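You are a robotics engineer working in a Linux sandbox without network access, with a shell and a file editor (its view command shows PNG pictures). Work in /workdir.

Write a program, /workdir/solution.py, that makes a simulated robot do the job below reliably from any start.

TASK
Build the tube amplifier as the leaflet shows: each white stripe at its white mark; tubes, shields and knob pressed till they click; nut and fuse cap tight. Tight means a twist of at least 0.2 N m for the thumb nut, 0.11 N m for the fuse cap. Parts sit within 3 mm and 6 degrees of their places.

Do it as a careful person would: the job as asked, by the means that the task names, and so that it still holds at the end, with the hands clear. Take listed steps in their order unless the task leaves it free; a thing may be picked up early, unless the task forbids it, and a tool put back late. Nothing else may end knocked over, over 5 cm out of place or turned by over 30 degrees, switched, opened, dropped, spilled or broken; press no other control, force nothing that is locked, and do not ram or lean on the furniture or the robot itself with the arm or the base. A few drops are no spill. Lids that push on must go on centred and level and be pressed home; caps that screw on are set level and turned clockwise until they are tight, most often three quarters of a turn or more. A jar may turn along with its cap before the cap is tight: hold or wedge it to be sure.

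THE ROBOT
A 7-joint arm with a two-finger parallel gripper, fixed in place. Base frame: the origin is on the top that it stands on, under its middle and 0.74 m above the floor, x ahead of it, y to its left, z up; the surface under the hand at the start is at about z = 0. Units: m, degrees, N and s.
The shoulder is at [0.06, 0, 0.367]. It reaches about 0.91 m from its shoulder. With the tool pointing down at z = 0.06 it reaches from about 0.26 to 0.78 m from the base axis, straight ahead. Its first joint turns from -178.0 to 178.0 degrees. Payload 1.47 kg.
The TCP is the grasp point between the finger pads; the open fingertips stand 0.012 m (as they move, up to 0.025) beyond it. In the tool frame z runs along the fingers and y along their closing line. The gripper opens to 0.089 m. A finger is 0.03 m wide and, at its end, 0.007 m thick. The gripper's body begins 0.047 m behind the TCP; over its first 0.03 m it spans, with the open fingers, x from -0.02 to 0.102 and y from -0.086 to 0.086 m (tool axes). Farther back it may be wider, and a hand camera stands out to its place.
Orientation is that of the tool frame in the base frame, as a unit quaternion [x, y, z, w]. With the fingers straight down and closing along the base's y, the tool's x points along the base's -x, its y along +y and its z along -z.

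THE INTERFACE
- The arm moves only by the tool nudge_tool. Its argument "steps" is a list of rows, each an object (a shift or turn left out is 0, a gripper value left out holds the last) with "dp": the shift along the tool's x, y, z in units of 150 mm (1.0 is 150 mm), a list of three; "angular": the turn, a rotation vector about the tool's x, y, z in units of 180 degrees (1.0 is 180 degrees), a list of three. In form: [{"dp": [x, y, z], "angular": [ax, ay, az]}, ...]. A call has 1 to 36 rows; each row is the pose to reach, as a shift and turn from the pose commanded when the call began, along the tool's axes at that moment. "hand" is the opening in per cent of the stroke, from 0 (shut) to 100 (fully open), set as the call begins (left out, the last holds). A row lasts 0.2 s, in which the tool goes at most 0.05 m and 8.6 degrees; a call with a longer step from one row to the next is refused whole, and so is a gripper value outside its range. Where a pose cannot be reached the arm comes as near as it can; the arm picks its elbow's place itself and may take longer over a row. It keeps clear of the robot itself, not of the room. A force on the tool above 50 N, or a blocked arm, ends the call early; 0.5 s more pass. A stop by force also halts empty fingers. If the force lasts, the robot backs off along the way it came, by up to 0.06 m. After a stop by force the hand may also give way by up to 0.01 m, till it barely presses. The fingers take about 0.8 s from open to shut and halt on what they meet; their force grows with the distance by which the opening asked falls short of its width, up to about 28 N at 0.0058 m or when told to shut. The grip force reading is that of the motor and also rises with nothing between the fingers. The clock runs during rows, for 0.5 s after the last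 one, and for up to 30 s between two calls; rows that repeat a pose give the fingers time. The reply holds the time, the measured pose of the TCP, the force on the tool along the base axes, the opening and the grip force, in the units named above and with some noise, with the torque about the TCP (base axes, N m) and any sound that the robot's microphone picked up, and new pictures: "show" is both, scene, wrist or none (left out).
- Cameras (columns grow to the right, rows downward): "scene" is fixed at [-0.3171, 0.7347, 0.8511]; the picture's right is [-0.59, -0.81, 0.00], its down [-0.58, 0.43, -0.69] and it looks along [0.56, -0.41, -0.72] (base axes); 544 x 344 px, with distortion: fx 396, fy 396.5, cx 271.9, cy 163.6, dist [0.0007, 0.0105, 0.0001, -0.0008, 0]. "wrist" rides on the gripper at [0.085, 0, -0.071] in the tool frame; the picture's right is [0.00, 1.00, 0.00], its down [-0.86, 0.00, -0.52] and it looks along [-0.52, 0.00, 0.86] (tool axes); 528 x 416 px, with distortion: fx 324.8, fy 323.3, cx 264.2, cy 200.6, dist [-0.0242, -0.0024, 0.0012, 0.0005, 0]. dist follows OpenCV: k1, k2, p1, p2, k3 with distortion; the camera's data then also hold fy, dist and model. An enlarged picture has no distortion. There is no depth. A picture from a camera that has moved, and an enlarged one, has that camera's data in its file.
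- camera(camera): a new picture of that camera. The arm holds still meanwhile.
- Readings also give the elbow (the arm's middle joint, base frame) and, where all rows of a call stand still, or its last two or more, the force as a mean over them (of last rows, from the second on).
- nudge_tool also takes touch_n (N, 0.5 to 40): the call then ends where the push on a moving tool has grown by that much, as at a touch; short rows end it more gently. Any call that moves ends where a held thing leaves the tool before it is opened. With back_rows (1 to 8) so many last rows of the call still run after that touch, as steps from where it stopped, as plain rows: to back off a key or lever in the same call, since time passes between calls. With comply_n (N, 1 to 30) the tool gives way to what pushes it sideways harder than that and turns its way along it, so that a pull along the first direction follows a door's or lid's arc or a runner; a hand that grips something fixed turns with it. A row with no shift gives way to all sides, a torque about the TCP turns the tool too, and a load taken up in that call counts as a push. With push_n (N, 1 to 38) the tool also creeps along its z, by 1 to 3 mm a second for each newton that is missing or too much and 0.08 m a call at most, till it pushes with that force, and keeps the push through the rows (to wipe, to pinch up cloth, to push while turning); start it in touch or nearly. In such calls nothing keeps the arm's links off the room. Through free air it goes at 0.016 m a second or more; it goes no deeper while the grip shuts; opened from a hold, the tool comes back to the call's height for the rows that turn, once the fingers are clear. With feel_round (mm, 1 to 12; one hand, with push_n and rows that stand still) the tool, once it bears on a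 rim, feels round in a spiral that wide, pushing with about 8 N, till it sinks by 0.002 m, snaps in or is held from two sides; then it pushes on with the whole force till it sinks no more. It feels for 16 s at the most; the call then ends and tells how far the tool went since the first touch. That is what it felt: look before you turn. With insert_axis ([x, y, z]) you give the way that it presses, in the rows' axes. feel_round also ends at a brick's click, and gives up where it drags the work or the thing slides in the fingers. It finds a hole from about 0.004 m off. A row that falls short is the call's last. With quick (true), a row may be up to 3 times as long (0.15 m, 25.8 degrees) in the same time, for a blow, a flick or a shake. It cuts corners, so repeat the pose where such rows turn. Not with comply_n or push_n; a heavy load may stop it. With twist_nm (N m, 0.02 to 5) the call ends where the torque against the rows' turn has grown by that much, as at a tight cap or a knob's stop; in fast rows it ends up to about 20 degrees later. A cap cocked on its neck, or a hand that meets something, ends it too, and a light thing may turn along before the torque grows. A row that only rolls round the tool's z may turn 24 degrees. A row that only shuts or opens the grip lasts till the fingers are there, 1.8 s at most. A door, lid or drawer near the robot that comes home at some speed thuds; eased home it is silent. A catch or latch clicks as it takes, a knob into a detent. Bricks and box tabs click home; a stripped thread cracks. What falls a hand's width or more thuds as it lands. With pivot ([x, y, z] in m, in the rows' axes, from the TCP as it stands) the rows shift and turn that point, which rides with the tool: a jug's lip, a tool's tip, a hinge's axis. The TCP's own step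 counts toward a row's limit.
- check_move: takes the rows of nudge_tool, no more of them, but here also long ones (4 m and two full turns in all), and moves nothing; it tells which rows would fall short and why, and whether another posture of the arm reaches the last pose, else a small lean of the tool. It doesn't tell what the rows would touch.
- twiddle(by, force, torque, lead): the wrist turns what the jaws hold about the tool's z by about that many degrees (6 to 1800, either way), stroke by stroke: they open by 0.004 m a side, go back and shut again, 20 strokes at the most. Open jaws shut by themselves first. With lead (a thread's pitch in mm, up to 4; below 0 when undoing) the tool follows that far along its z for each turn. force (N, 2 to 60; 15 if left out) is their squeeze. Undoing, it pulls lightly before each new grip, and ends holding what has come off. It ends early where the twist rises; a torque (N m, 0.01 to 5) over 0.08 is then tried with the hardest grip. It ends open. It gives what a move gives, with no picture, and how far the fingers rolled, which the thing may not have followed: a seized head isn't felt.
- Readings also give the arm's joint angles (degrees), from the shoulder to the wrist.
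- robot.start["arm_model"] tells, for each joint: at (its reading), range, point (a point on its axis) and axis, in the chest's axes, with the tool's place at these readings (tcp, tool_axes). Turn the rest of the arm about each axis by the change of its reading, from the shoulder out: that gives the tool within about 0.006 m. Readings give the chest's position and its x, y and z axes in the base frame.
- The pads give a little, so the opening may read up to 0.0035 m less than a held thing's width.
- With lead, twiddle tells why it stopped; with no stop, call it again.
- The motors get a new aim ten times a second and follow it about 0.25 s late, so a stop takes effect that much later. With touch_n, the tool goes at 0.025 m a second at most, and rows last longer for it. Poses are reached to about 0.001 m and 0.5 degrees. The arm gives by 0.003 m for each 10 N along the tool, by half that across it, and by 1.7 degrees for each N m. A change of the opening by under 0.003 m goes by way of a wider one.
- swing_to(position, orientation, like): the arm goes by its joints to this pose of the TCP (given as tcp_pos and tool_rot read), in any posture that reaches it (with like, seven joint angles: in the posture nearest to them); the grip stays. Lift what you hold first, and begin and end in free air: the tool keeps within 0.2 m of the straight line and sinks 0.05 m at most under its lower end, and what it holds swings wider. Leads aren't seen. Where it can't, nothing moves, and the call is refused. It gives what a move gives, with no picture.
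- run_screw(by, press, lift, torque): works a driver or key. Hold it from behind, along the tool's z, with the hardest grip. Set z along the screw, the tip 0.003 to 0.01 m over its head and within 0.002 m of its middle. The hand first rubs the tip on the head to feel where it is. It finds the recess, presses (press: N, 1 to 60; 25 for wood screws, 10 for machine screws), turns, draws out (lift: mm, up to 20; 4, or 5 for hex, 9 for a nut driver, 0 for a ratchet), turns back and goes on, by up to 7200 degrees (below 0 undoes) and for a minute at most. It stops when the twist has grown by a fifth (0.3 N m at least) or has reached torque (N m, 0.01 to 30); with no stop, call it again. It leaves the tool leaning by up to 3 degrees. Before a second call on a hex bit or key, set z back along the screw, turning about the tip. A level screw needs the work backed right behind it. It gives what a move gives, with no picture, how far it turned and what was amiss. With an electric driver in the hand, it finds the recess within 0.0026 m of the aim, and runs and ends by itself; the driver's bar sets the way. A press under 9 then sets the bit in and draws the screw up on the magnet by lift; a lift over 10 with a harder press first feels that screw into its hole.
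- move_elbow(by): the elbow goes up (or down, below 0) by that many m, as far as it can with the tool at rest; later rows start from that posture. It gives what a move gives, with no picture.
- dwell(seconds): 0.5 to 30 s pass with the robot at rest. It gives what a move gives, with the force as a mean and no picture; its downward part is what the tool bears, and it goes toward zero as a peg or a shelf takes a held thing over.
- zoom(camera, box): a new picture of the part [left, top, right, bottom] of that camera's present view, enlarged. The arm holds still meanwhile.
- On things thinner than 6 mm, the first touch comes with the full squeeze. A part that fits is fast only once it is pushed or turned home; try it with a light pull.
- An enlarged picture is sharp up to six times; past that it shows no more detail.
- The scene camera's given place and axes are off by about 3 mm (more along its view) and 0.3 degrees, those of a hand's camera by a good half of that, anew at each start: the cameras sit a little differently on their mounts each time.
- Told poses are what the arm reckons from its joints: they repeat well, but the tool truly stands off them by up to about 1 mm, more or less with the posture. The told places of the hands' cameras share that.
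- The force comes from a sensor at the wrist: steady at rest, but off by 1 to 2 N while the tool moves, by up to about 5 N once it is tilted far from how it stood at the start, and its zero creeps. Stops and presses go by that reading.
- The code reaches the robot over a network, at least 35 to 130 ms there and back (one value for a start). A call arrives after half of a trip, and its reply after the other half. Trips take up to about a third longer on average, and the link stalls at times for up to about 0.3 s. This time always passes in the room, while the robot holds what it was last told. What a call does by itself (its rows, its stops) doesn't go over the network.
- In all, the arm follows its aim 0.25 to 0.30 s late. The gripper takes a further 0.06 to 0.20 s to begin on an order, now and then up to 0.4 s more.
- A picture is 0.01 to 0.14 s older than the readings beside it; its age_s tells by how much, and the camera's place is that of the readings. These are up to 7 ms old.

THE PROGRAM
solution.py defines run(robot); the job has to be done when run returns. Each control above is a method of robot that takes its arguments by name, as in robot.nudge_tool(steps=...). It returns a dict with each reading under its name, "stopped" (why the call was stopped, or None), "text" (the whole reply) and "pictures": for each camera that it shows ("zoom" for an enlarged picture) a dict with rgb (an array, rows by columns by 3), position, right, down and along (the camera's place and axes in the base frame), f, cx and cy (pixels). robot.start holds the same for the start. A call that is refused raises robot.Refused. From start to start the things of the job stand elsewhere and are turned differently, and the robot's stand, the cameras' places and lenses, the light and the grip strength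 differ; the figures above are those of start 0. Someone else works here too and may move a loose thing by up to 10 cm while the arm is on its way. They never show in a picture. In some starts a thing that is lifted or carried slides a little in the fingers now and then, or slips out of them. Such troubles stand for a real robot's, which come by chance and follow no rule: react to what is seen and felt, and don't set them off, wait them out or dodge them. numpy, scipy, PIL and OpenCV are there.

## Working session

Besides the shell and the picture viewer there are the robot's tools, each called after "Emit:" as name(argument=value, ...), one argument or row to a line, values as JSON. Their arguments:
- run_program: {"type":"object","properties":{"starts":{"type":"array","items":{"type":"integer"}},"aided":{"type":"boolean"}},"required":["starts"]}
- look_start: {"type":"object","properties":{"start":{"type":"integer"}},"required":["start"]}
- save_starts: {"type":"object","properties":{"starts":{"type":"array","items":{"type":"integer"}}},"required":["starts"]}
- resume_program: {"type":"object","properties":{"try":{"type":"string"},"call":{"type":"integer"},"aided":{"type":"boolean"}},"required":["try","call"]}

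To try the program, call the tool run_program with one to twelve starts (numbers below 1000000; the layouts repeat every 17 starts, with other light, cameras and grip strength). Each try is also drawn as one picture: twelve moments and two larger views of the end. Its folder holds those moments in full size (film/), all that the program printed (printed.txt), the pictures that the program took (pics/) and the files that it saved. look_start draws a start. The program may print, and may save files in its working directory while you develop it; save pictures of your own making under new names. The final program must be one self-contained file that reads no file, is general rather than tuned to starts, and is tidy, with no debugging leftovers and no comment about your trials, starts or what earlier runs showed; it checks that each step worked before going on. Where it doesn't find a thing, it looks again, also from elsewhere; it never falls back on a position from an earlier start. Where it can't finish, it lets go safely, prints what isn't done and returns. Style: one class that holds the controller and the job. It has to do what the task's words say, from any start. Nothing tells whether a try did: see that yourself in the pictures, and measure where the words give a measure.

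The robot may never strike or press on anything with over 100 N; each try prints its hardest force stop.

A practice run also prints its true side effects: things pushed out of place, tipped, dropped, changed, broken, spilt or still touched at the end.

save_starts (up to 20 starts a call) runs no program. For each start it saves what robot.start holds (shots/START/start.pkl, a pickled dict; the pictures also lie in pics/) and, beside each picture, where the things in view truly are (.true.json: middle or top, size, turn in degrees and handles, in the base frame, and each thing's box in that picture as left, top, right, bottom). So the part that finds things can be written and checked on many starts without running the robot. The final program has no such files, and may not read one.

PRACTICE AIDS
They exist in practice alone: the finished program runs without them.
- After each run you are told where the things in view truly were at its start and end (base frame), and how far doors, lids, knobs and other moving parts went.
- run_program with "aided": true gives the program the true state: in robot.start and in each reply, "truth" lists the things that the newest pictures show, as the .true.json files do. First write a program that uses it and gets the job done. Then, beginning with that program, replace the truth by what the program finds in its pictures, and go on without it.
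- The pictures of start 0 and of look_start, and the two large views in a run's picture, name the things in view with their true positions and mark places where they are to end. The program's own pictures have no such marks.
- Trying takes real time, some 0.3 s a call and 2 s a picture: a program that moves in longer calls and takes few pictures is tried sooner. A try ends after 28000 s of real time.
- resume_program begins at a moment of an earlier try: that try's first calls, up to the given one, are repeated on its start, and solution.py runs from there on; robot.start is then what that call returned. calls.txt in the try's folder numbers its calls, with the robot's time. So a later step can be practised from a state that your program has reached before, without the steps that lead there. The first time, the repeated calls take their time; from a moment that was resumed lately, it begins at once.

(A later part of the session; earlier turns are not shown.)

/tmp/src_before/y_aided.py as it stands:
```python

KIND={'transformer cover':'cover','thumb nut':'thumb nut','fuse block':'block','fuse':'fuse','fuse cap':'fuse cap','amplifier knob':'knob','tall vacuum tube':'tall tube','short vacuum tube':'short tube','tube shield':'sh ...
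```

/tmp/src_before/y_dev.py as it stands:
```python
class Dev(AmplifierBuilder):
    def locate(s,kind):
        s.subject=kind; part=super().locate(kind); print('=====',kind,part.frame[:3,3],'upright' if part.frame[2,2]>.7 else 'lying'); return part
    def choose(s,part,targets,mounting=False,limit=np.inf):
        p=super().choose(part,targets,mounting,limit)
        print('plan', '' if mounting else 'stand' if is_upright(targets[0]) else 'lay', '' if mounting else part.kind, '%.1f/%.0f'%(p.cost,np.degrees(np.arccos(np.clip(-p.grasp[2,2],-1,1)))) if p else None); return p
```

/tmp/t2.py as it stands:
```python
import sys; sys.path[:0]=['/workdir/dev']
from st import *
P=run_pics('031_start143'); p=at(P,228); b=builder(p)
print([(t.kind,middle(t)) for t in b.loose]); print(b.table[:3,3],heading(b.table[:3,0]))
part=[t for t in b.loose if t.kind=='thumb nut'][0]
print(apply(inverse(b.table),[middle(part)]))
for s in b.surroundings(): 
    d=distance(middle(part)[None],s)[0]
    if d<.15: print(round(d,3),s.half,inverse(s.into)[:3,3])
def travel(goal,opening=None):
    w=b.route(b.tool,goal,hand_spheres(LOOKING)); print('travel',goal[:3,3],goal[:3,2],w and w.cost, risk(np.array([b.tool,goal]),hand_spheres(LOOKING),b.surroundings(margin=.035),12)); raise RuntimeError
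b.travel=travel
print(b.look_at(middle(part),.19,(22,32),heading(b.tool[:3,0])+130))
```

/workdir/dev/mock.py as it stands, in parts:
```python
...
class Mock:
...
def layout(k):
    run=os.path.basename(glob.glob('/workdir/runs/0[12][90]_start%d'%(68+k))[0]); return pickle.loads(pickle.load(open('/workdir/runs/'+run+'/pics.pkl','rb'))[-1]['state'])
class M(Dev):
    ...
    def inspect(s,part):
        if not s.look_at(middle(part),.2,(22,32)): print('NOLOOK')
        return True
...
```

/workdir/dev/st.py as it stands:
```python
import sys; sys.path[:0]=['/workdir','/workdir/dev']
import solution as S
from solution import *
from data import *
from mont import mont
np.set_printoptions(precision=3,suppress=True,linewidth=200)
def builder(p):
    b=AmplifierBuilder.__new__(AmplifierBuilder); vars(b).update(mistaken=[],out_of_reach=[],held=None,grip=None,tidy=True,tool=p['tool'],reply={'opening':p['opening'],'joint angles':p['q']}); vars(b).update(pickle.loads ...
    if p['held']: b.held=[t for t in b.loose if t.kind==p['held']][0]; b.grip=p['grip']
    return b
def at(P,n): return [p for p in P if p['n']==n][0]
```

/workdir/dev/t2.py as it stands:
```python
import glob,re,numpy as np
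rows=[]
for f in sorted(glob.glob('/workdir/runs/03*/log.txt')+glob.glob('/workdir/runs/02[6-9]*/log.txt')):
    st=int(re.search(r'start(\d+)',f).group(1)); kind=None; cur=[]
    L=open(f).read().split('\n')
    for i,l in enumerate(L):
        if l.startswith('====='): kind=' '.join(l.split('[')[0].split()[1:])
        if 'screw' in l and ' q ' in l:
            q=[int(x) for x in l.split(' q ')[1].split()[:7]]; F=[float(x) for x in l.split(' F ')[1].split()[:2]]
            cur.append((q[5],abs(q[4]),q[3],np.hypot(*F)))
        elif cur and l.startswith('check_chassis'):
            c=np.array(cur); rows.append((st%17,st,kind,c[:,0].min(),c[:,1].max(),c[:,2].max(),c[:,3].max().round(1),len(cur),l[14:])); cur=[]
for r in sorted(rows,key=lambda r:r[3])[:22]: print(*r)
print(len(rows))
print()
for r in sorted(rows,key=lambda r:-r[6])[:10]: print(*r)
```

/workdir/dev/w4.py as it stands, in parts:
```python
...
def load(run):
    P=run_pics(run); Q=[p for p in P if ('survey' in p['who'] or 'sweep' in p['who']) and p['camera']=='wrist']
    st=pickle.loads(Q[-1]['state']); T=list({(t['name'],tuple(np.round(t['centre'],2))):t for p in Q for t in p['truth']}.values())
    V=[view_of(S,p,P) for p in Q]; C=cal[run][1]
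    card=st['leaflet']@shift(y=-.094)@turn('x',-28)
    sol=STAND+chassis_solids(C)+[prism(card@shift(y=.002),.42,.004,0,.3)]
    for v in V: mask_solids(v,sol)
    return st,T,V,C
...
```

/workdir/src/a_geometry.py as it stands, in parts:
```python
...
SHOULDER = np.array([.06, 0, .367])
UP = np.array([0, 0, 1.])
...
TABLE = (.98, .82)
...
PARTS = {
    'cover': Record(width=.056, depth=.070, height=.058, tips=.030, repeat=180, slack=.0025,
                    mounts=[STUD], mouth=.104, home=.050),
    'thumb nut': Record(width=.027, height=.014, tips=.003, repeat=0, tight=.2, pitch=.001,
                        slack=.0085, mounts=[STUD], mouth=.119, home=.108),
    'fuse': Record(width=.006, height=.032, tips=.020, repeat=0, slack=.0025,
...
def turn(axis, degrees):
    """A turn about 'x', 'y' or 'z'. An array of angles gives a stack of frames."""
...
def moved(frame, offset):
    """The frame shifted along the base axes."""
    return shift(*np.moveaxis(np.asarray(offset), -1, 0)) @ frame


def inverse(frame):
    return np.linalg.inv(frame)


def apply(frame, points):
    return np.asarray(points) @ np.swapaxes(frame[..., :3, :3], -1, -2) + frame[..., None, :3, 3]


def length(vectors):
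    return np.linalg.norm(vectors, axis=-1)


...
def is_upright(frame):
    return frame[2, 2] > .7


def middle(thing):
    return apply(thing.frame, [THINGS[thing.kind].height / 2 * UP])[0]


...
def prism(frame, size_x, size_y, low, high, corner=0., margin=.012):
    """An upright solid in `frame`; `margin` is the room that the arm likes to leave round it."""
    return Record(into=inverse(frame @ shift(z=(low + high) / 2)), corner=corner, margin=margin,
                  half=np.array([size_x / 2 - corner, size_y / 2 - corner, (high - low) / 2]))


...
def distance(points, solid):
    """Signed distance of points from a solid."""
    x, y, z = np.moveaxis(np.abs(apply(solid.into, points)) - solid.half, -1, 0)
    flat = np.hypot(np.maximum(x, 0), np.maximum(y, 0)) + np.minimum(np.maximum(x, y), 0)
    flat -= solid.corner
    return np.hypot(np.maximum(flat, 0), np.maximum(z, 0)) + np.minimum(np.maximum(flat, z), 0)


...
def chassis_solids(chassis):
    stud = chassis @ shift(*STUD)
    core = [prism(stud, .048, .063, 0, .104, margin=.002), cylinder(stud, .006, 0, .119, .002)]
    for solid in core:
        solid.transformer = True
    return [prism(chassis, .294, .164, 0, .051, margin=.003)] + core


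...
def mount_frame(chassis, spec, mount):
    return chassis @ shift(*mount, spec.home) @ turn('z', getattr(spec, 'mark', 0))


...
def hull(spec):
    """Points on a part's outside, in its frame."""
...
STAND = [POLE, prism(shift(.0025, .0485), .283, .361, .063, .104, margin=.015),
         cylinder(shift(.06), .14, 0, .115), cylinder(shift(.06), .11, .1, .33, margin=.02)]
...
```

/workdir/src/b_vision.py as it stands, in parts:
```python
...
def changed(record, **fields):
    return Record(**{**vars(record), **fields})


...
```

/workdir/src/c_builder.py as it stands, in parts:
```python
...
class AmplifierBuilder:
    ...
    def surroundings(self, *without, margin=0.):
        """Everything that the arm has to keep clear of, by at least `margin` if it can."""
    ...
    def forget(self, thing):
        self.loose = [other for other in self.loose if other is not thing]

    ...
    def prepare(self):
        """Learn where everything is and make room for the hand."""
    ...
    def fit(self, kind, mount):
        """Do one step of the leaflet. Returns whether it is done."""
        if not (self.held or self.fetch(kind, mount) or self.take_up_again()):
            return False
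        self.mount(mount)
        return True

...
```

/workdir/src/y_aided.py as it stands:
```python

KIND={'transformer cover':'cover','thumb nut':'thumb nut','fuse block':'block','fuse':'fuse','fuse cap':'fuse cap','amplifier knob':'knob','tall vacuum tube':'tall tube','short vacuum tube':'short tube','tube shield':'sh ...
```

Emit:
run_program(
  starts=[175,192,202,219,186,203,188,195],
  aided=true,
)

```text
start 175: the program ran to its end; ended at 910 s after 585 calls; force stops 0; side effects: none; picture: runs/038_start175/film.png
truly, at the start (base frame, m): amplifier chassis middle [0.325, -0.098, 0.06], turned -126.0 degrees; transformer cover middle [0.142, -0.408, 0.029], turned -19.0 degrees; tall vacuum tube middle [0.74, 0.167, 0.017], turned 111.0 degrees; tall vacuum tube middle [0.332, 0.144, 0.017], turned -38.0 degrees; short vacuum tube middle [0.592, 0.077, 0.042], turned -127.0 degrees; short vacuum tube middle [0.403, 0.285, 0.037], turned -19.0 degrees; tube shield middle [0.719, 0.204, 0.039], turned -2.0 degrees; tube shield middle [0.641, 0.263, 0.039], turned 148.0 degrees; thumb nut middle [0.219, 0.007, 0.007], turned 134.0 degrees; fuse cap middle [0.159, -0.246, 0.013], turned -90.0 degrees
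truly, at the end (base frame, m): amplifier chassis middle [0.325, -0.098, 0.06], turned -126.0 degrees; transformer cover middle [0.307, -0.186, 0.079], turned 54.0 degrees; tall vacuum tube middle [0.41, -0.051, 0.102], turned -126.0 degrees; tall vacuum tube middle [0.368, -0.109, 0.102], turned -127.0 degrees; short vacuum tube middle [0.305, -0.064, 0.088], turned -127.0 degrees; short vacuum tube middle [0.347, -0.006, 0.088], turned -127.0 degrees; tube shield middle [0.347, -0.006, 0.089], turned -7.0 degrees; tube shield middle [0.305, -0.064, 0.089], turned 143.0 degrees; thumb nut middle [0.307, -0.186, 0.115], turned 90.0 degrees; fuse cap middle [0.261, -0.109, 0.075], turned -33.0 degrees; amplifier knob middle [0.227, -0.156, 0.062], turned -126.0 degrees; leaflet middle [0.554, -0.216, 0.133], turned -133.0 degrees; tube holder middle [0.607, 0.124, 0.009], turned -152.0 degrees; fuse block middle [0.071, -0.159, 0.007], turned -166.0 degrees
All done.
cpu 80 MB 435 calls 585 pics 114 robot time 909.8

start 192: the program ran to its end; ended at 1049 s after 706 calls; force stops 0; side effects: none; picture: runs/038_start192/film.png
truly, at the start (base frame, m): amplifier chassis middle [0.325, -0.098, 0.06], turned -126.0 degrees; transformer cover middle [0.142, -0.408, 0.029], turned -19.0 degrees; tall vacuum tube middle [0.74, 0.167, 0.017], turned 111.0 degrees; tall vacuum tube middle [0.332, 0.144, 0.017], turned -38.0 degrees; short vacuum tube middle [0.592, 0.077, 0.042], turned -127.0 degrees; short vacuum tube middle [0.403, 0.285, 0.037], turned -19.0 degrees; tube shield middle [0.719, 0.204, 0.039], turned -2.0 degrees; tube shield middle [0.641, 0.263, 0.039], turned 148.0 degrees; thumb nut middle [0.219, 0.007, 0.007],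 turned 134.0 degrees; fuse cap middle [0.159, -0.246, 0.013], turned -90.0 degrees; amplifier knob middle [0.263, -0.343, 0.009], turned 68.0 degrees; tube holder middle [0.607, 0.124, 0.009], turned -152.0 degrees; leaflet middle [0.554, -0.216, 0.133], turned -133.0 degrees
truly, at the end (base frame, m): amplifier chassis middle [0.325, -0.098, 0.06], turned -126.0 degrees; transformer cover middle [0.307, -0.185, 0.079], turned -125.0 degrees; tall vacuum tube middle [0.411, -0.051, 0.102], turned -126.0 degrees; tall vacuum tube middle [0.369, -0.109, 0.102], turned -126.0 degrees; short vacuum tube middle [0.305, -0.064, 0.088], turned -123.0 degrees; short vacuum tube middle [0.347, -0.005, 0.088], turned -126.0 degrees; tube shield middle [0.305, -0.064, 0.089], turned -156.0 degrees; tube shield middle [0.347, -0.005, 0.089], turned 145.0 degrees; thumb nut middle [0.307, -0.185, 0.115], turned 85.0 degrees; fuse cap middle [0.261, -0.108, 0.075], turned -30.0 degrees; amplifier knob middle [0.227, -0.156, 0.062], turned -127.0 degrees; leaflet middle [0.554, -0.216, 0.133], turned -133.0 degrees; tube holder middle [0.607, 0.124, 0.009], turned -152.0 degrees; fuse block middle [0.071, -0.158, 0.007], turned -166.0 degrees
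shield: it slipped out of the fingers
shield: it slipped out of the fingers
All done.
cpu 102 MB 431 calls 706 pics 153 robot time 1048.5

start 202: the program ran to its end; ended at 955 s after 640 calls; force stops 0; side effects: none; picture: runs/038_start202/film.png
truly, at the start (base frame, m): amplifier chassis middle [0.292, 0.134, 0.06], turned -23.0 degrees; transformer cover middle [0.342, -0.189, 0.029], turned -23.0 degrees; fuse middle [0.482, -0.005, 0.016], turned -30.0 degrees; tall vacuum tube middle [0.105, 0.525, 0.017], turned 136.0 degrees; tall vacuum tube middle [0.092, 0.278, 0.017], turned -7.0 degrees; short vacuum tube middle [0.126, 0.374, 0.037], turned 35.0 degrees; short vacuum tube middle [0.13, 0.463, 0.037], turned 101.0 degrees; tube shield middle [-0.057, 0.411, 0.039], turned -62.0 degrees; tube shield middle [-0.006, 0.47, 0.039], turned 142.0 degrees; thumb nut middle [0.544, -0.051, 0.007], turned -43.0 degrees; fuse cap middle [0.52, 0.049, 0.013], turned 8.0 degrees; amplifier knob middle [0.483, -0.24, 0.009], turned 171.0 degrees; fuse block middle [0.482, -0.005, 0.007], turned -30.0 degrees; leaflet middle [0.474, 0.312, 0.133], turned -46.0 degrees
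truly, at the end (base frame, m): amplifier chassis middle [0.292, 0.133, 0.06], turned -23.0 degrees; transformer cover middle [0.382, 0.134, 0.079], turned 157.0 degrees; tall vacuum tube middle [0.227, 0.207, 0.102], turned -24.0 degrees; tall vacuum tube middle [0.294, 0.178, 0.102], turned -23.0 degrees; short vacuum tube middle [0.263, 0.107, 0.088], turned -23.0 degrees; short vacuum tube middle [0.197, 0.135, 0.088], turned -23.0 degrees; tube shield middle [0.263, 0.107, 0.089], turned -46.0 degrees; tube shield middle [0.197, 0.135, 0.089], turned 148.0 degrees; thumb nut middle [0.381, 0.134, 0.115], turned 105.0 degrees; fuse cap middle [0.316, 0.073, 0.075], turned 171.0 degrees; amplifier knob middle [0.369, 0.05, 0.062], turned -23.0 degrees; leaflet middle [0.474, 0.312, 0.133], turned -46.0 degrees; tube holder middle [-0.016, 0.25, 0.009], turned -8.0 degrees; fuse block middle [0.482, -0.005, 0.007], turned -30.0 degrees
All done.
cpu 78 MB 425 calls 640 pics 119 robot time 954.9

start 219: the program ran to its end; ended at 1026 s after 700 calls; force stops 0; side effects: none; picture: runs/038_start219/film.png
truly, at the start (base frame, m): amplifier chassis middle [0.292, 0.134, 0.06], turned -23.0 degrees; fuse middle [0.482, -0.005, 0.016], turned -30.0 degrees; tall vacuum tube middle [0.105, 0.525, 0.017], turned 136.0 degrees; tall vacuum tube middle [0.092, 0.278, 0.017], turned -7.0 degrees; short vacuum tube middle [0.126, 0.374, 0.037], turned 35.0 degrees; short vacuum tube middle [0.13, 0.463, 0.037], turned 101.0 degrees; tube shield middle [-0.057, 0.411, 0.039], turned -62.0 degrees; tube shield middle [-0.006, 0.47, 0.039], turned 142.0 degrees; thumb nut middle [0.544, -0.051, 0.007], turned -43.0 degrees; fuse cap middle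 [0.52, 0.049, 0.013], turned 8.0 degrees; leaflet middle [0.474, 0.312, 0.133], turned -46.0 degrees
truly, at the end (base frame, m): amplifier chassis middle [0.292, 0.134, 0.06], turned -23.0 degrees; transformer cover middle [0.382, 0.135, 0.079], turned -23.0 degrees; tall vacuum tube middle [0.294, 0.179, 0.102], turned -24.0 degrees; tall vacuum tube middle [0.228, 0.207, 0.102], turned -23.0 degrees; short vacuum tube middle [0.197, 0.135, 0.088], turned -24.0 degrees; short vacuum tube middle [0.263, 0.107, 0.088], turned -24.0 degrees; tube shield middle [0.263, 0.107, 0.089], turned -47.0 degrees; tube shield middle [0.197, 0.135, 0.089], turned 148.0 degrees; thumb nut middle [0.382, 0.135, 0.115], turned 106.0 degrees; fuse cap middle [0.316, 0.074, 0.075], turned 171.0 degrees; leaflet middle [0.474, 0.312, 0.133], turned -46.0 degrees; tube holder middle [-0.016, 0.25, 0.009], turned -8.0 degrees; fuse block middle [0.482, -0.005, 0.007], turned -30.0 degrees
All done.
cpu 97 MB 444 calls 700 pics 132 robot time 1026.2

start 186: the program ran to its end; ended at 988 s after 684 calls; force stops 0; side effects: none; picture: runs/038_start186/film.png
truly, at the start (base frame, m): amplifier chassis middle [0.217, 0.295, 0.06], turned -89.0 degrees; transformer cover middle [0.299, 0.029, 0.029], turned -179.0 degrees; tall vacuum tube middle [0.329, 0.642, 0.018], turned -56.0 degrees; tall vacuum tube middle [0.122, 0.495, 0.017], turned -90.0 degrees; short vacuum tube middle [0.353, 0.533, 0.037], turned -141.0 degrees; short vacuum tube middle [0.082, 0.638, 0.037], turned -27.0 degrees; tube shield middle [0.349, 0.605, 0.039], turned 171.0 degrees; tube shield middle [0.354, 0.335, 0.039], turned 114.0 degrees; thumb nut middle [0.356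, -0.063, 0.007], turned 67.0 degrees; fuse cap middle [0.326, -0.165, 0.013], turned 138.0 degrees; amplifier knob middle [0.199, -0.1, 0.009], turned 15.0 degrees; leaflet middle [0.506, 0.237, 0.133], turned -90.0 degrees; fuse block middle [0.222, -0.028, 0.007], turned -82.0 degrees
truly, at the end (base frame, m): amplifier chassis middle [0.217, 0.295, 0.06], turned -89.0 degrees; transformer cover middle [0.255, 0.214, 0.079], turned -90.0 degrees; tall vacuum tube middle [0.258, 0.383, 0.102], turned -89.0 degrees; tall vacuum tube middle [0.259, 0.311, 0.102], turned -90.0 degrees; short vacuum tube middle [0.18, 0.382, 0.088], turned -89.0 degrees; short vacuum tube middle [0.181, 0.31, 0.088], turned -90.0 degrees; tube shield middle [0.18, 0.382, 0.089], turned 132.0 degrees; tube shield middle [0.181, 0.31, 0.089], turned 164.0 degrees; thumb nut middle [0.255, 0.213, 0.115], turned -11.0 degrees; fuse cap middle [0.172, 0.248, 0.075], turned 165.0 degrees; amplifier knob middle [0.173, 0.19, 0.062], turned -89.0 degrees; tube holder middle [0.245, 0.525, 0.009], turned -88.0 degrees; leaflet middle [0.506, 0.237, 0.133], turned -90.0 degrees
All done.
cpu 93 MB 421 calls 684 pics 125 robot time 988.0

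start 203: the program ran to its end; ended at 992 s after 670 calls; force stops 0; side effects: none; picture: runs/038_start203/film.png
truly, at the start (base frame, m): amplifier chassis middle [0.217, 0.295, 0.06], turned -89.0 degrees; transformer cover middle [0.299, 0.029, 0.029], turned -179.0 degrees; fuse middle [0.222, -0.028, 0.016], turned -82.0 degrees; tall vacuum tube middle [0.329, 0.642, 0.018], turned -56.0 degrees; tall vacuum tube middle [0.122, 0.495, 0.017], turned -90.0 degrees; short vacuum tube middle [0.353, 0.533, 0.037], turned -141.0 degrees; short vacuum tube middle [0.082, 0.638, 0.037], turned -27.0 degrees; tube shield middle [0.349, 0.605, 0.039], turned 171.0 degrees; tube shield middle [0.354, 0.335, 0.039], turned 114.0 degrees; thumb nut middle [0.356, -0.063, 0.007], turned 67.0 degrees; fuse cap middle [0.326, -0.165, 0.013], turned 138.0 degrees; amplifier knob middle [0.199, -0.1, 0.009], turned 15.0 degrees; leaflet middle [0.506, 0.237, 0.133], turned -90.0 degrees; tube holder middle [0.245, 0.525, 0.009], turned -88.0 degrees
truly, at the end (base frame, m): amplifier chassis middle [0.217, 0.295, 0.06], turned -89.0 degrees; transformer cover middle [0.254, 0.214, 0.079], turned -89.0 degrees; tall vacuum tube middle [0.258, 0.383, 0.102], turned -88.0 degrees; tall vacuum tube middle [0.259, 0.311, 0.102], turned -88.0 degrees; short vacuum tube middle [0.181, 0.31, 0.088], turned -87.0 degrees; short vacuum tube middle [0.18, 0.382, 0.088], turned -89.0 degrees; tube shield middle [0.18, 0.382, 0.089], turned -177.0 degrees; tube shield middle [0.181, 0.31, 0.089], turned 114.0 degrees; thumb nut middle [0.254, 0.213, 0.115], turned -123.0 degrees; fuse cap middle [0.172, 0.248, 0.075], turned 105.0 degrees; amplifier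 knob middle [0.172, 0.19, 0.062], turned -89.0 degrees; tube holder middle [0.245, 0.525, 0.009], turned -88.0 degrees; leaflet middle [0.506, 0.237, 0.133], turned -90.0 degrees
All done.
cpu 94 MB 454 calls 670 pics 124 robot time 992.0

start 188: the program ran to its end; ended at 881 s after 595 calls; force stops 0; side effects: none; picture: runs/038_start188/film.png
truly, at the start (base frame, m): amplifier chassis middle [0.328, -0.016, 0.06], turned -139.0 degrees; transformer cover middle [0.222, -0.297, 0.029], turned 141.0 degrees; tall vacuum tube middle [0.526, 0.283, 0.017], turned 43.0 degrees; tall vacuum tube middle [0.446, 0.224, 0.017], turned 52.0 degrees; short vacuum tube middle [0.546, 0.078, 0.042], turned -108.0 degrees; short vacuum tube middle [0.587, 0.318, 0.037], turned -155.0 degrees; tube shield middle [0.471, 0.368, 0.039], turned -60.0 degrees; tube shield middle [0.736, 0.082, 0.039], turned 108.0 degrees; fuse cap middle [0.134, -0.279, 0.013], turned 180.0 degrees; amplifier knob middle [0.193, -0.234, 0.009], turned -129.0 degrees; leaflet middle [0.565, -0.124, 0.133], turned -131.0 degrees; fuse block middle [0.172, -0.142, 0.007], turned -161.0 degrees
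truly, at the end (base frame, m): amplifier chassis middle [0.328, -0.016, 0.06], turned -139.0 degrees; transformer cover middle [0.29, -0.097, 0.079], turned -139.0 degrees; tall vacuum tube middle [0.422, 0.01, 0.102], turned -138.0 degrees; tall vacuum tube middle [0.368, -0.037, 0.102], turned -139.0 degrees; short vacuum tube middle [0.317, 0.022, 0.088], turned -139.0 degrees; short vacuum tube middle [0.371, 0.069, 0.088], turned -139.0 degrees; tube shield middle [0.317, 0.022, 0.089], turned -99.0 degrees; tube shield middle [0.371, 0.069, 0.089], turned 30.0 degrees; thumb nut middle [0.29, -0.097, 0.115], turned -2.0 degrees; fuse cap middle [0.263, -0.011, 0.075], turned -79.0 degrees; amplifier knob middle [0.219, -0.049, 0.062], turned -139.0 degrees; leaflet middle [0.565, -0.124, 0.133], turned -131.0 degrees; tube holder middle [0.545, 0.127, 0.009], turned -133.0 degrees; fuse block middle [0.172, -0.142, 0.007], turned -161.0 degrees
All done.
cpu 82 MB 449 calls 595 pics 114 robot time 880.6

start 195: the program ran to its end; ended at 1102 s after 713 calls; force stops 0; side effects: none; picture: runs/038_start195/film.png
truly, at the start (base frame, m): amplifier chassis middle [0.284, -0.035, 0.06], turned -130.0 degrees; transformer cover middle [0.24, -0.452, 0.029], turned -60.0 degrees; tall vacuum tube middle [0.6, 0.258, 0.017], turned -81.0 degrees; tall vacuum tube middle [0.4, 0.127, 0.017], turned 29.0 degrees; short vacuum tube middle [0.593, 0.013, 0.037], turned -10.0 degrees; short vacuum tube middle [0.461, 0.235, 0.015], turned 65.0 degrees; tube shield middle [0.489, -0.042, 0.039], turned 151.0 degrees; tube shield middle [0.707, 0.011, 0.039], turned 115.0 degrees; thumb nut middle [0.194, -0.223, 0.007], turned 138.0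 degrees; fuse cap middle [0.335, -0.172, 0.013], turned -76.0 degrees; amplifier knob middle [0.225, -0.318, 0.009], turned -61.0 degrees; tube holder middle [0.544, 0.127, 0.009], turned -133.0 degrees
truly, at the end (base frame, m): amplifier chassis middle [0.297, -0.043, 0.06], turned -122.0 degrees; transformer cover middle [0.284, -0.132, 0.079], turned -122.0 degrees; tall vacuum tube middle [0.341, -0.052, 0.102], turned -124.0 degrees; tall vacuum tube middle [0.379, 0.009, 0.102], turned -122.0 degrees; short vacuum tube middle [0.274, -0.011, 0.088], turned -124.0 degrees; short vacuum tube middle [0.312, 0.051, 0.088], turned -125.0 degrees; tube shield middle [0.312, 0.051, 0.089], turned 169.0 degrees; tube shield middle [0.274, -0.011, 0.089], turned -43.0 degrees; thumb nut middle [0.284, -0.132, 0.115], turned -168.0 degrees; fuse cap middle [0.233, -0.058, 0.075], turned 164.0 degrees; amplifier knob middle [0.203, -0.107, 0.062], turned -121.0 degrees; tube holder middle [0.545, 0.127, 0.009], turned -133.0 degrees; leaflet middle [0.558, -0.233, 0.133], turned -135.0 degrees
cover: it slipped out of the fingers
All done.
cpu 87 MB 452 calls 713 pics 141 robot time 1102.2
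```

```bash
cd /workdir; sed -i "s#'/workdir/runs/03\*/log.txt')+glob.glob('/workdir/runs/02\[6-9\]\*/log.txt')#'/workdir/runs/038*/log.txt')#" dev/t2.py; python3 dev/t2.py | head -16; grep -h "^tight" runs/038*/log.txt | cut -c1-60; grep -E "judge_seat|seat_error knob" runs/038_start219/log.txt | head; grep -c leant runs/038*/log.txt
```

```text
5 192 thumb nut 10.0 76.0 169.0 4.4 35 0.65 [0.3 0.1] 0.08
5 175 thumb nut 11.0 77.0 169.0 4.3 35 0.57 [ 0.  -0.2] 0.37
15 219 fuse cap 11.0 6.0 170.0 3.3 23 0.63 [-0.3 -0.3] 0.30
16 186 fuse cap 12.0 4.0 169.0 2.6 39 0.63 [ 0.5 -0.9] -0.01
15 202 fuse cap 12.0 5.0 170.0 3.4 23 0.63 [-0.5 -0. ] 0.10
16 203 fuse cap 12.0 8.0 169.0 4.0 39 0.62 [0.1 0.2] 0.00
5 175 fuse cap 18.0 52.0 175.0 3.5 23 0.53 [0.5 0.3] -0.02
5 192 fuse cap 18.0 53.0 174.0 4.0 23 0.58 [0.1 0.5] 0.10
16 203 thumb nut 23.0 11.0 166.0 5.0 47 0.56 [0.4 0.9] 0.01
16 186 thumb nut 24.0 12.0 166.0 3.6 47 0.56 [ 0.2 -0. ] -0.18
1 188 fuse cap 24.0 35.0 176.0 2.9 31 0.48 [-0.1  0.7] 0.26
8 195 thumb nut 24.0 32.0 172.0 4.2 43 0.68 [0.9 0.4] -0.33
15 202 thumb nut 25.0 2.0 154.0 3.3 43 0.77 [0.4 0.4] 0.06
15 219 thumb nut 25.0 2.0 154.0 1.9 43 0.75 [-0.3  0.3] 0.18
1 188 thumb nut 28.0 24.0 171.0 3.2 59 0.54 [ 0.5 -0.2] -0.33
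8 195 fuse cap 28.0 27.0 177.0 7.1 39 0.56 [ 0.2 -0.4] 0.11
tight 0.28 [-0.08, 0.0, 0.28] 28.0
tight 0.188 [-0.11, 0.08, 0.19] 28.1
tight 0.31 [0.03, -0.04, 0.31] 28.2
tight 0.191 [-0.02, -0.08, 0.19] 27.6
tight 0.281 [-0.01, -0.06, 0.28] 28.0
tight 0.289 [0.07, 0.05, 0.29] 27.7
tight 0.331 [-0.08, -0.11, 0.33] 28.1
tight 0.168 [0.06, -0.03, 0.17] 27.6
tight 0.3 [0.05, 0.03, 0.3] 20.7
tight 0.187 [0.09, -0.05, 0.19] 20.6
tight 0.25 [0.12, 0.06, 0.25] 27.9
tight 0.189 [0.17, -0.02, 0.19] 27.5
tight 0.32 [-0.02, 0.0, 0.32] 22.7
tight 0.19 [0.0, -0.1, 0.19] 23.2
tight 0.31 [-0.03, -0.05, 0.31] 27.6
tight 0.18 [-0.01, -0.04, 0.18] 27.3
judge_seat edges 0.56
judge_seat edges 0.61
judge_seat edges 0.41
judge_seat edges 0.44
judge_seat edges 0.55
judge_seat stripe -0.2 1.45
seat_error knob True -0.2 az -142
judge_seat edges 0.37
judge_seat stripe -0.8 0.81
judge_seat edges 0.33
runs/038_start175/log.txt:0
runs/038_start186/log.txt:0
runs/038_start188/log.txt:0
runs/038_start192/log.txt:0
runs/038_start195/log.txt:0
runs/038_start202/log.txt:0
runs/038_start203/log.txt:0
runs/038_start219/log.txt:0
```

View /workdir/runs/038_start219/film.png

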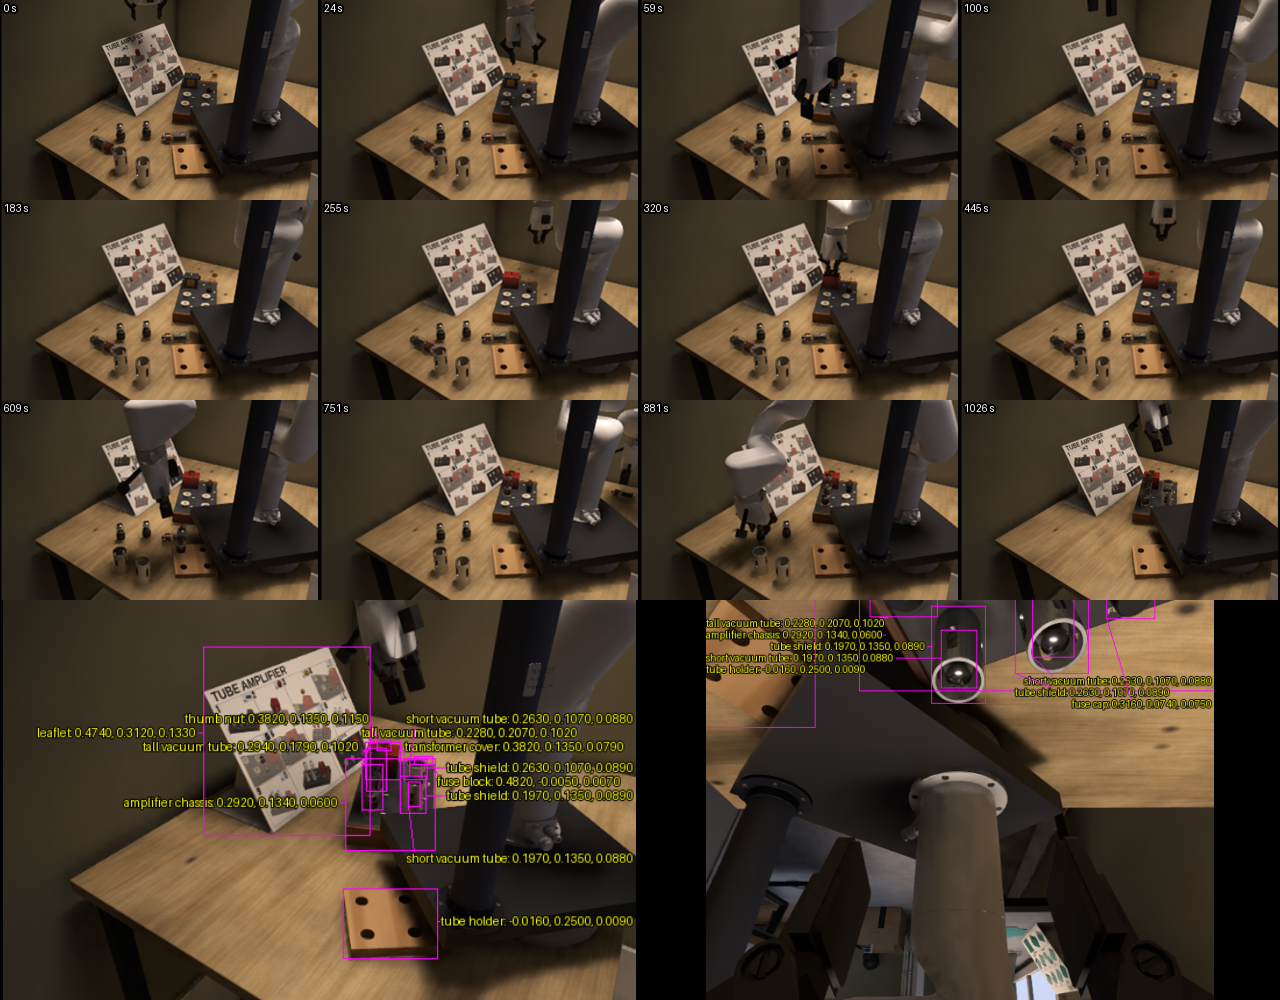

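```bash
cd /workdir; cat dev/mock3.py; grep -E "^=====|^stock" runs/038_start186/log.txt | head -20; cat > dev/t3.py <<'E'
import glob,re,pickle,numpy as np,sys
sys.path[:0]=['/workdir']
# co-worker moves from truth lists in dev runs
for f in sorted(glob.glob('/workdir/runs/0[23]*/pics.pkl')):
    try: P=pickle.load(open(f,'rb'))
    except Exception as e: continue
    last={}; out=[]
    for p in P:
        for t in p['truth']:
            n=t['name']
            if n in ('tall vacuum tube','short vacuum tube','tube shield'): continue
            c=np.array(t['centre'])
            if n in last and .015<np.linalg.norm(c-last[n][0])<.11 and abs(c[2]-last[n][0][2])<.002 and n not in last[n][1]:
                out.append('%s %s->%s d%.0f n%d'%(n,last[n][0][:2].round(3),c[:2].round(3),1000*np.linalg.norm(c-last[n][0]),p['n']))
            last[n]=(c,[])
    if out: print(f.split('/')[3],*out,sep=' | ')
E
python3 dev/t3.py | cut -c1-200
```

```text
import sys; sys.path[:0]=['/workdir','/workdir/dev']
import mock
from mock import *
L=[mock.layout(k) for k in range(17)]
FAR=max(length((middle(t)-SHOULDER)[:2]) for st in L for t in st['loose'])
LEFT=('holder','tall tube','short tube','shield')
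def mixed(seed):
    r=np.random.default_rng(seed); k=seed%17
    while True:
        i,j=r.integers(17,size=2); st=copy.deepcopy(L[k]); things=[]
        for src,left in ((i,True),(j,False)):
            D=st['table']@shift(*r.normal(size=2)*.008)@inverse(L[src]['table'])
            things+=[changed(t,frame=D@t.frame) for t in L[src]['loose'] if (t.kind in LEFT)==left]
        if len(things)!=13: continue
        body=chassis_solids(st['chassis'])[0]; ok=True
        for t in things:
            pts=apply(t.frame,hull(THINGS[t.kind])); m=middle(t)
            ok&=distance(pts,body).min()>.012 and length((m-SHOULDER)[:2])<FAR and length(m[:2])>.15
            ok&=distance(m[None]*[1,1,0]+.08*UP,STAND[1])[0]>(0 if t.kind in('fuse','block') else .02 if t.kind=='holder' else .04)
            ok&=distance(pts*[1,1,0],prism(st['leaflet'],.42,.19,-1,1)).min()>.002
            ok&=all(length((m-middle(o))[:2])>.06 for o in things if (o.kind in LEFT)!=(t.kind in LEFT))
        if ok: st['loose']=things; print('mix',k,i,j); return st
class M3(M):
    def survey(s):
        mock.layout=lambda k: mixed(s.k); super().survey()
for k in map(int,sys.argv[1:]) if __name__=='__main__' else []:
    r=Mock(k%17); b=M3(r); b.k=k; r.b=b; t=time.time(); f=io.StringIO()
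    with contextlib.redirect_stdout(f): b.build()
    Ls=[l for l in f.getvalue().split('\n') if not l.startswith(('[','height','stroke','stock','rack','twist','tight'))]
    txt=' '.join((l.split('[')[0] if l[:3]=='===' else l).replace('===== ','| ') for l in Ls)
    txt=txt.replace('thumb ','').replace(' tube','').replace('fuse cap','cap').replace('plan ',''); txt=re.sub(' +',' ',txt)
    worst=max(map(float,re.findall(r'(\d+\.\d)/',txt)),default=0)
    bad='All done' not in txt or 'NOLOOK' in txt or ':' in txt
    print(k,'%.0fs'%(time.time()-t),'BAD '+txt[:900] if bad else 'ok %s worst %.0f'%(txt[:12],worst),flush=True)
stock 14 0.65 holder 1.18 [246. 526.   9.] block 0.89 [222. -29.   7.] tall tube 1.09 [122. 496.  18.] cover 1.08 [300.  28.  29.] short tube 1.07 [ 82. 639.  36.] fuse 1.01 [222. -29.  16.] knob 1.01 [ 200. -101.    9.] short tube 0.99 [353. 534.  36.] shield 0.89 [355. 336.  39.] fuse cap 0.87 [ 327. -167.   12.] thumb nut 0.83 [357. -64.   7.] shield 0.83 [349. 605.  39.] tall tube 0.83 [330. 643.  18.] missing []
===== cover [0.2997 0.0286 0.    ] upright
===== thumb nut [ 0.3564 -0.0638  0.    ] upright
===== fuse [ 0.222  -0.0278  0.    ] upright
===== fuse cap [ 0.326  -0.1661  0.    ] upright
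===== knob [ 0.1993 -0.1006  0.    ] upright
===== knob [ 0.3491 -0.0975  0.    ] upright
===== tall tube [0.1729 0.4953 0.0175] lying
===== tall tube [0.2125 0.4896 0.005 ] upright
===== tall tube [0.2883 0.612  0.0175] lying
===== tall tube [0.2881 0.6118 0.0175] lying
===== tall tube [0.2124 0.49   0.005 ] upright
===== short tube [0.0822 0.6384 0.    ] upright
===== short tube [0.3531 0.5328 0.    ] upright
===== shield [0.3546 0.3357 0.    ] upright
===== shield [ 0.3501 -0.0996  0.    ] upright
022_start87 | amplifier chassis [ 0.231 -0.11 ]->[ 0.246 -0.12 ] d18 n177
023_start102 | thumb nut [ 0.28  -0.239]->[ 0.204 -0.204] d84 n93 | fuse [ 0.249 -0.096]->[ 0.292 -0.116] d47 n144 | amplifier knob [ 0.282 -0.012]->[ 0.26  -0.033] d30 n263
023_start103 | transformer cover [ 0.222 -0.297]->[ 0.223 -0.276] d21 n219 | fuse cap [ 0.134 -0.279]->[ 0.111 -0.283] d23 n245
023_start105 | thumb nut [ 0.406 -0.16 ]->[ 0.388 -0.236] d78 n91 | amplifier knob [ 0.078 -0.385]->[ 0.149 -0.428] d83 n121
023_start108 | fuse cap [ 0.135 -0.321]->[ 0.206 -0.248] d102 n186 | amplifier knob [ 0.15  -0.262]->[ 0.137 -0.254] d15 n247 | transformer cover [ 0.169 -0.446]->[ 0.089 -0.39 ] d98 n274
023_start110 | fuse cap [ 0.335 -0.172]->[ 0.401 -0.153] d69 n114 | amplifier knob [ 0.225 -0.318]->[ 0.161 -0.278] d75 n169
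023_start112 | fuse cap [-0.277 -0.246]->[-0.379 -0.249] d102 n133 | transformer cover [-0.237 -0.376]->[-0.155 -0.445] d107 n190
023_start113 | amplifier knob [ 0.261 -0.174]->[ 0.263 -0.082] d92 n92 | transformer cover [0.392 0.024]->[0.397 0.123] d99 n267
026_start119 | fuse cap [ 0.256 -0.151]->[ 0.33 -0.16] d75 n173 | fuse [ 0.249 -0.096]->[ 0.348 -0.049] d110 n301
026_start127 | fuse cap [ 0.335 -0.172]->[ 0.27  -0.199] d70 n173
026_start134 | fuse cap [0.52  0.049]->[ 0.532 -0.027] d77 n190
031_start138 | amplifier chassis [ 0.231 -0.11 ]->[ 0.248 -0.12 ] d20 n81
031_start140 | amplifier chassis [0.255 0.085]->[0.273 0.086] d18 n183
031_start142 | amplifier chassis [ 0.295 -0.067]->[ 0.306 -0.08 ] d17 n81 | transformer cover [ 0.169 -0.446]->[ 0.129 -0.431] d43 n95 | transformer cover [ 0.129 -0.431]->[ 0.086 -0.413] d47 n99
032_start138 | amplifier chassis [ 0.231 -0.11 ]->[ 0.247 -0.12 ] d19 n98
033_start147 | transformer cover [0.392 0.024]->[0.388 0.085] d61 n69
033_start149 | amplifier chassis [ 0.272 -0.058]->[ 0.288 -0.067] d18 n107
033_start150 | fuse block [ 0.073 -0.133]->[ 0.072 -0.157] d24 n220
033_start151 | fuse cap [0.52  0.049]->[0.551 0.002] d56 n264
035_start151 | transformer cover [ 0.342 -0.189]->[ 0.327 -0.128] d63 n90
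035_start152 | thumb nut [ 0.356 -0.063]->[ 0.277 -0.052] d80 n120
035_start159 | amplifier chassis [ 0.295 -0.067]->[ 0.307 -0.08 ] d18 n79
035_start161 | transformer cover [ 0.24  -0.452]->[ 0.264 -0.501] d55 n87
036_start166 | amplifier chassis [ 0.272 -0.058]->[ 0.289 -0.067] d19 n111
036_start172 | amplifier chassis [ 0.231 -0.11 ]->[ 0.246 -0.12 ] d18 n78
036_start174 | amplifier chassis [0.255 0.085]->[0.274 0.086] d19 n185 | amplifier chassis [0.27  0.084]->[0.234 0.078] d36 n535 | transformer cover [0.308 0.003]->[ 0.259 -0.008] d50 n535 | thumb nut
036_start176 | amplifier chassis [ 0.295 -0.067]->[ 0.305 -0.079] d16 n81 | amplifier knob [ 0.15  -0.262]->[ 0.192 -0.29 ] d50 n405
037_start173 | transformer cover [ 0.13  -0.333]->[ 0.199 -0.347] d70 n213
037_start175 | transformer cover [ 0.307 -0.186]->[ 0.29  -0.183] d17 n289
037_start183 | amplifier chassis [ 0.272 -0.058]->[ 0.288 -0.066] d18 n103
037_start184 | fuse block [ 0.073 -0.133]->[ 0.073 -0.168] d35 n239
037_start186 | amplifier knob [ 0.199 -0.1  ]->[ 0.141 -0.164] d86 n330
037_start201 | transformer cover [ 0.185 -0.47 ]->[ 0.129 -0.466] d56 n110 | fuse block [ 0.073 -0.133]->[ 0.072 -0.157] d24 n268
038_start195 | amplifier chassis [ 0.284 -0.035]->[ 0.297 -0.043] d15 n110
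038_start219 | transformer cover [ 0.342 -0.189]->[ 0.307 -0.165] d42 n95 | transformer cover [ 0.307 -0.165]->[ 0.291 -0.154] d19 n98
```

```bash
cd /workdir; cat > dev/mock4.py <<'E'
import sys; sys.path[:0]=['/workdir','/workdir/dev']
import mock
from mock import *
L=[mock.layout(k) for k in range(17)]
steps=[(kind,m) for kind,spec in PARTS.items() for m in spec.mounts]
prep={}
def prepared(k):
    if k not in prep:
        r=Mock(k); b=M(r); b.k=k; r.b=b
        with contextlib.redirect_stdout(io.StringIO()): b.prepare()
        prep[k]=(b.chassis,b.table,b.leaflet,b.loose,b.tool)
    return copy.deepcopy(prep[k])
def case(seed):
    g=np.random.default_rng(seed); k=seed%17
    r=Mock(k); b=M(r); b.k=k; r.b=b; b.rnd=g
    b.chassis,b.table,b.leaflet,b.loose,r.T=prepared(k); b.tool=r.T; b.surveyed=True
    while True:
        i=g.integers(len(steps)); kind=steps[i][0]
        if kind!='fuse': break
    for kd,m in steps[:i]:
        c=[t for t in b.loose if t.kind==kd]; t=c[g.integers(len(c))]; b.forget(t)
        b.fitted.append(changed(t,frame=mount_frame(b.chassis,PARTS[kd],m),mount=m))
    c=[t for t in b.loose if t.kind==kind]; t=c[g.integers(len(c))]
    if t.frame[2,3]>.003 and is_upright(t.frame): return None
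    for _ in range(200):
        F=moved(t.frame,g.uniform(.04,.1)*turn('z',g.uniform(0,360))[:3,0]); pts=apply(F,hull(PARTS[kind])); m=middle(changed(t,frame=F))
        ok=all(distance(pts,s).min()>.008 for s in b.surroundings(t) if s.margin>.002 and s.half[0]<.4)
        ok&=(np.abs(apply(inverse(b.table),pts)[:,:2])<np.array(TABLE)/2-.02).all()
        ok&=distance(pts*[1,1,0]+.08*UP,STAND[1]).min()>.005
        ok&=distance(pts*[1,1,0],prism(b.leaflet,.42,.19,-1,1)).min()>.002
        ok&=length((m-SHOULDER)[:2])<.74
        if ok: break
    else: return None
    t.frame=F
    for o in c:
        if o is not t: o.kind=kind; o.later=True
    loc=b.locate
    b.locate=lambda kd: (b.inspect(t),print('=====',kd),t)[2] if any(t is o for o in b.loose) else None
    return b,t,steps[i]
if __name__=='__main__':
  for seed in map(int,sys.argv[1:]):
    c=case(seed)
    if not c: continue
    b,t,step=c; m=middle(t); f=io.StringIO(); t0=time.time()
    with contextlib.redirect_stdout(f):
        try: ok=b.fit(*step)
        except RuntimeError as e: ok=False; print('ERR',e)
    Ls=[l for l in f.getvalue().split('\n') if not l.startswith(('[','height','stroke','stock','rack','twist','tight'))]
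    txt=re.sub(' +',' ',' '.join(Ls).replace('===== ','| ').replace('plan ','').replace('thumb ','').replace(' tube',''))
    worst=max(map(float,re.findall(r'(\d+\.\d)/',txt)),default=0)
    st=distance(m[None]*[1,1,0]+.08*UP,STAND[1])[0]; ch=distance(m[None],chassis_solids(b.chassis)[0])[0]; tb=(np.array(TABLE)/2-np.abs(apply(inverse(b.table),[m])[0,:2])).min(); lf=distance(m[None]*[1,1,0],prism(b.leaflet,.42,.19,-1,1))[0]
    print(seed,seed%17,step[0],m[:2].round(3),'r %.2f stand %.0f chassis %.0f edge %.0f leaf %.0f'%(length((m-SHOULDER)[:2]),1e3*st,1e3*ch,1e3*tb,1e3*lf),'%.0fs'%(time.time()-t0),'ok' if ok and 'NOLOOK' not in txt else 'BAD','worst %.0f'%worst,txt[:160] if not ok or worst>15 or 'NOLOOK' in txt else '',flush=True)
E
dev/mk.sh y_aided.py y_dev.py; export OMP_NUM_THREADS=1 OPENBLAS_NUM_THREADS=1; timeout 560 python3 dev/mock4.py $(seq 0 2 500) > /tmp/m1 2>&1 & timeout 560 python3 dev/mock4.py $(seq 1 2 500) > /tmp/m2 2>&1; wait; cat /tmp/m1 /tmp/m2 | wc -l;  cat /tmp/m1 /tmp/m2 | grep -E "BAD|\|" | cut -c1-230
```

```text
2184 /workdir/solution.py
442
```

```bash
cd /workdir; cat /tmp/m1 /tmp/m2 | head -8; cat /tmp/m1 /tmp/m2 | awk '{print $NF}' | sort -n | uniq -c; cat /tmp/m1 /tmp/m2 | grep -oE "stand [0-9]+" | awk '{print int($2/10)*10}' | sort -n | uniq -c | head -8
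```

```text
0 0 shield [0.384 0.587] r 0.67 stand 431 chassis 264 edge 117 leaf 181 1s ok worst 1 
2 2 shield [ 0.612 -0.018] r 0.55 stand 468 chassis 219 edge 182 leaf 43 1s ok worst 4 
4 4 short tube [0.123 0.499] r 0.50 stand 270 chassis 281 edge 101 leaf 322 1s ok worst 2 
6 6 knob [ 0.212 -0.267] r 0.31 stand 151 chassis 53 edge 229 leaf 64 1s ok worst 3 
8 8 short tube [0.611 0.061] r 0.55 stand 467 chassis 173 edge 229 leaf 83 1s ok worst 2 
10 10 short tube [ 0.505 -0.061] r 0.45 stand 361 chassis 342 edge 42 leaf 438 0s ok worst 1 
12 12 tall tube [0.346 0.292] r 0.41 stand 212 chassis 167 edge 225 leaf 375 2s ok worst 2 
14 14 thumb nut [ 0.115 -0.26 ] r 0.27 stand 128 chassis 110 edge 232 leaf 204 1s ok worst 5 
     66 0
    111 1
     78 2
     34 3
     40 4
     37 5
     36 6
     20 7
      9 8
      3 9
      3 10
      2 11
      1 12
      2 13
      4 20
      2 30
      3 40
      7 60
      5 70
      7 80
      9 90
     12 100
```

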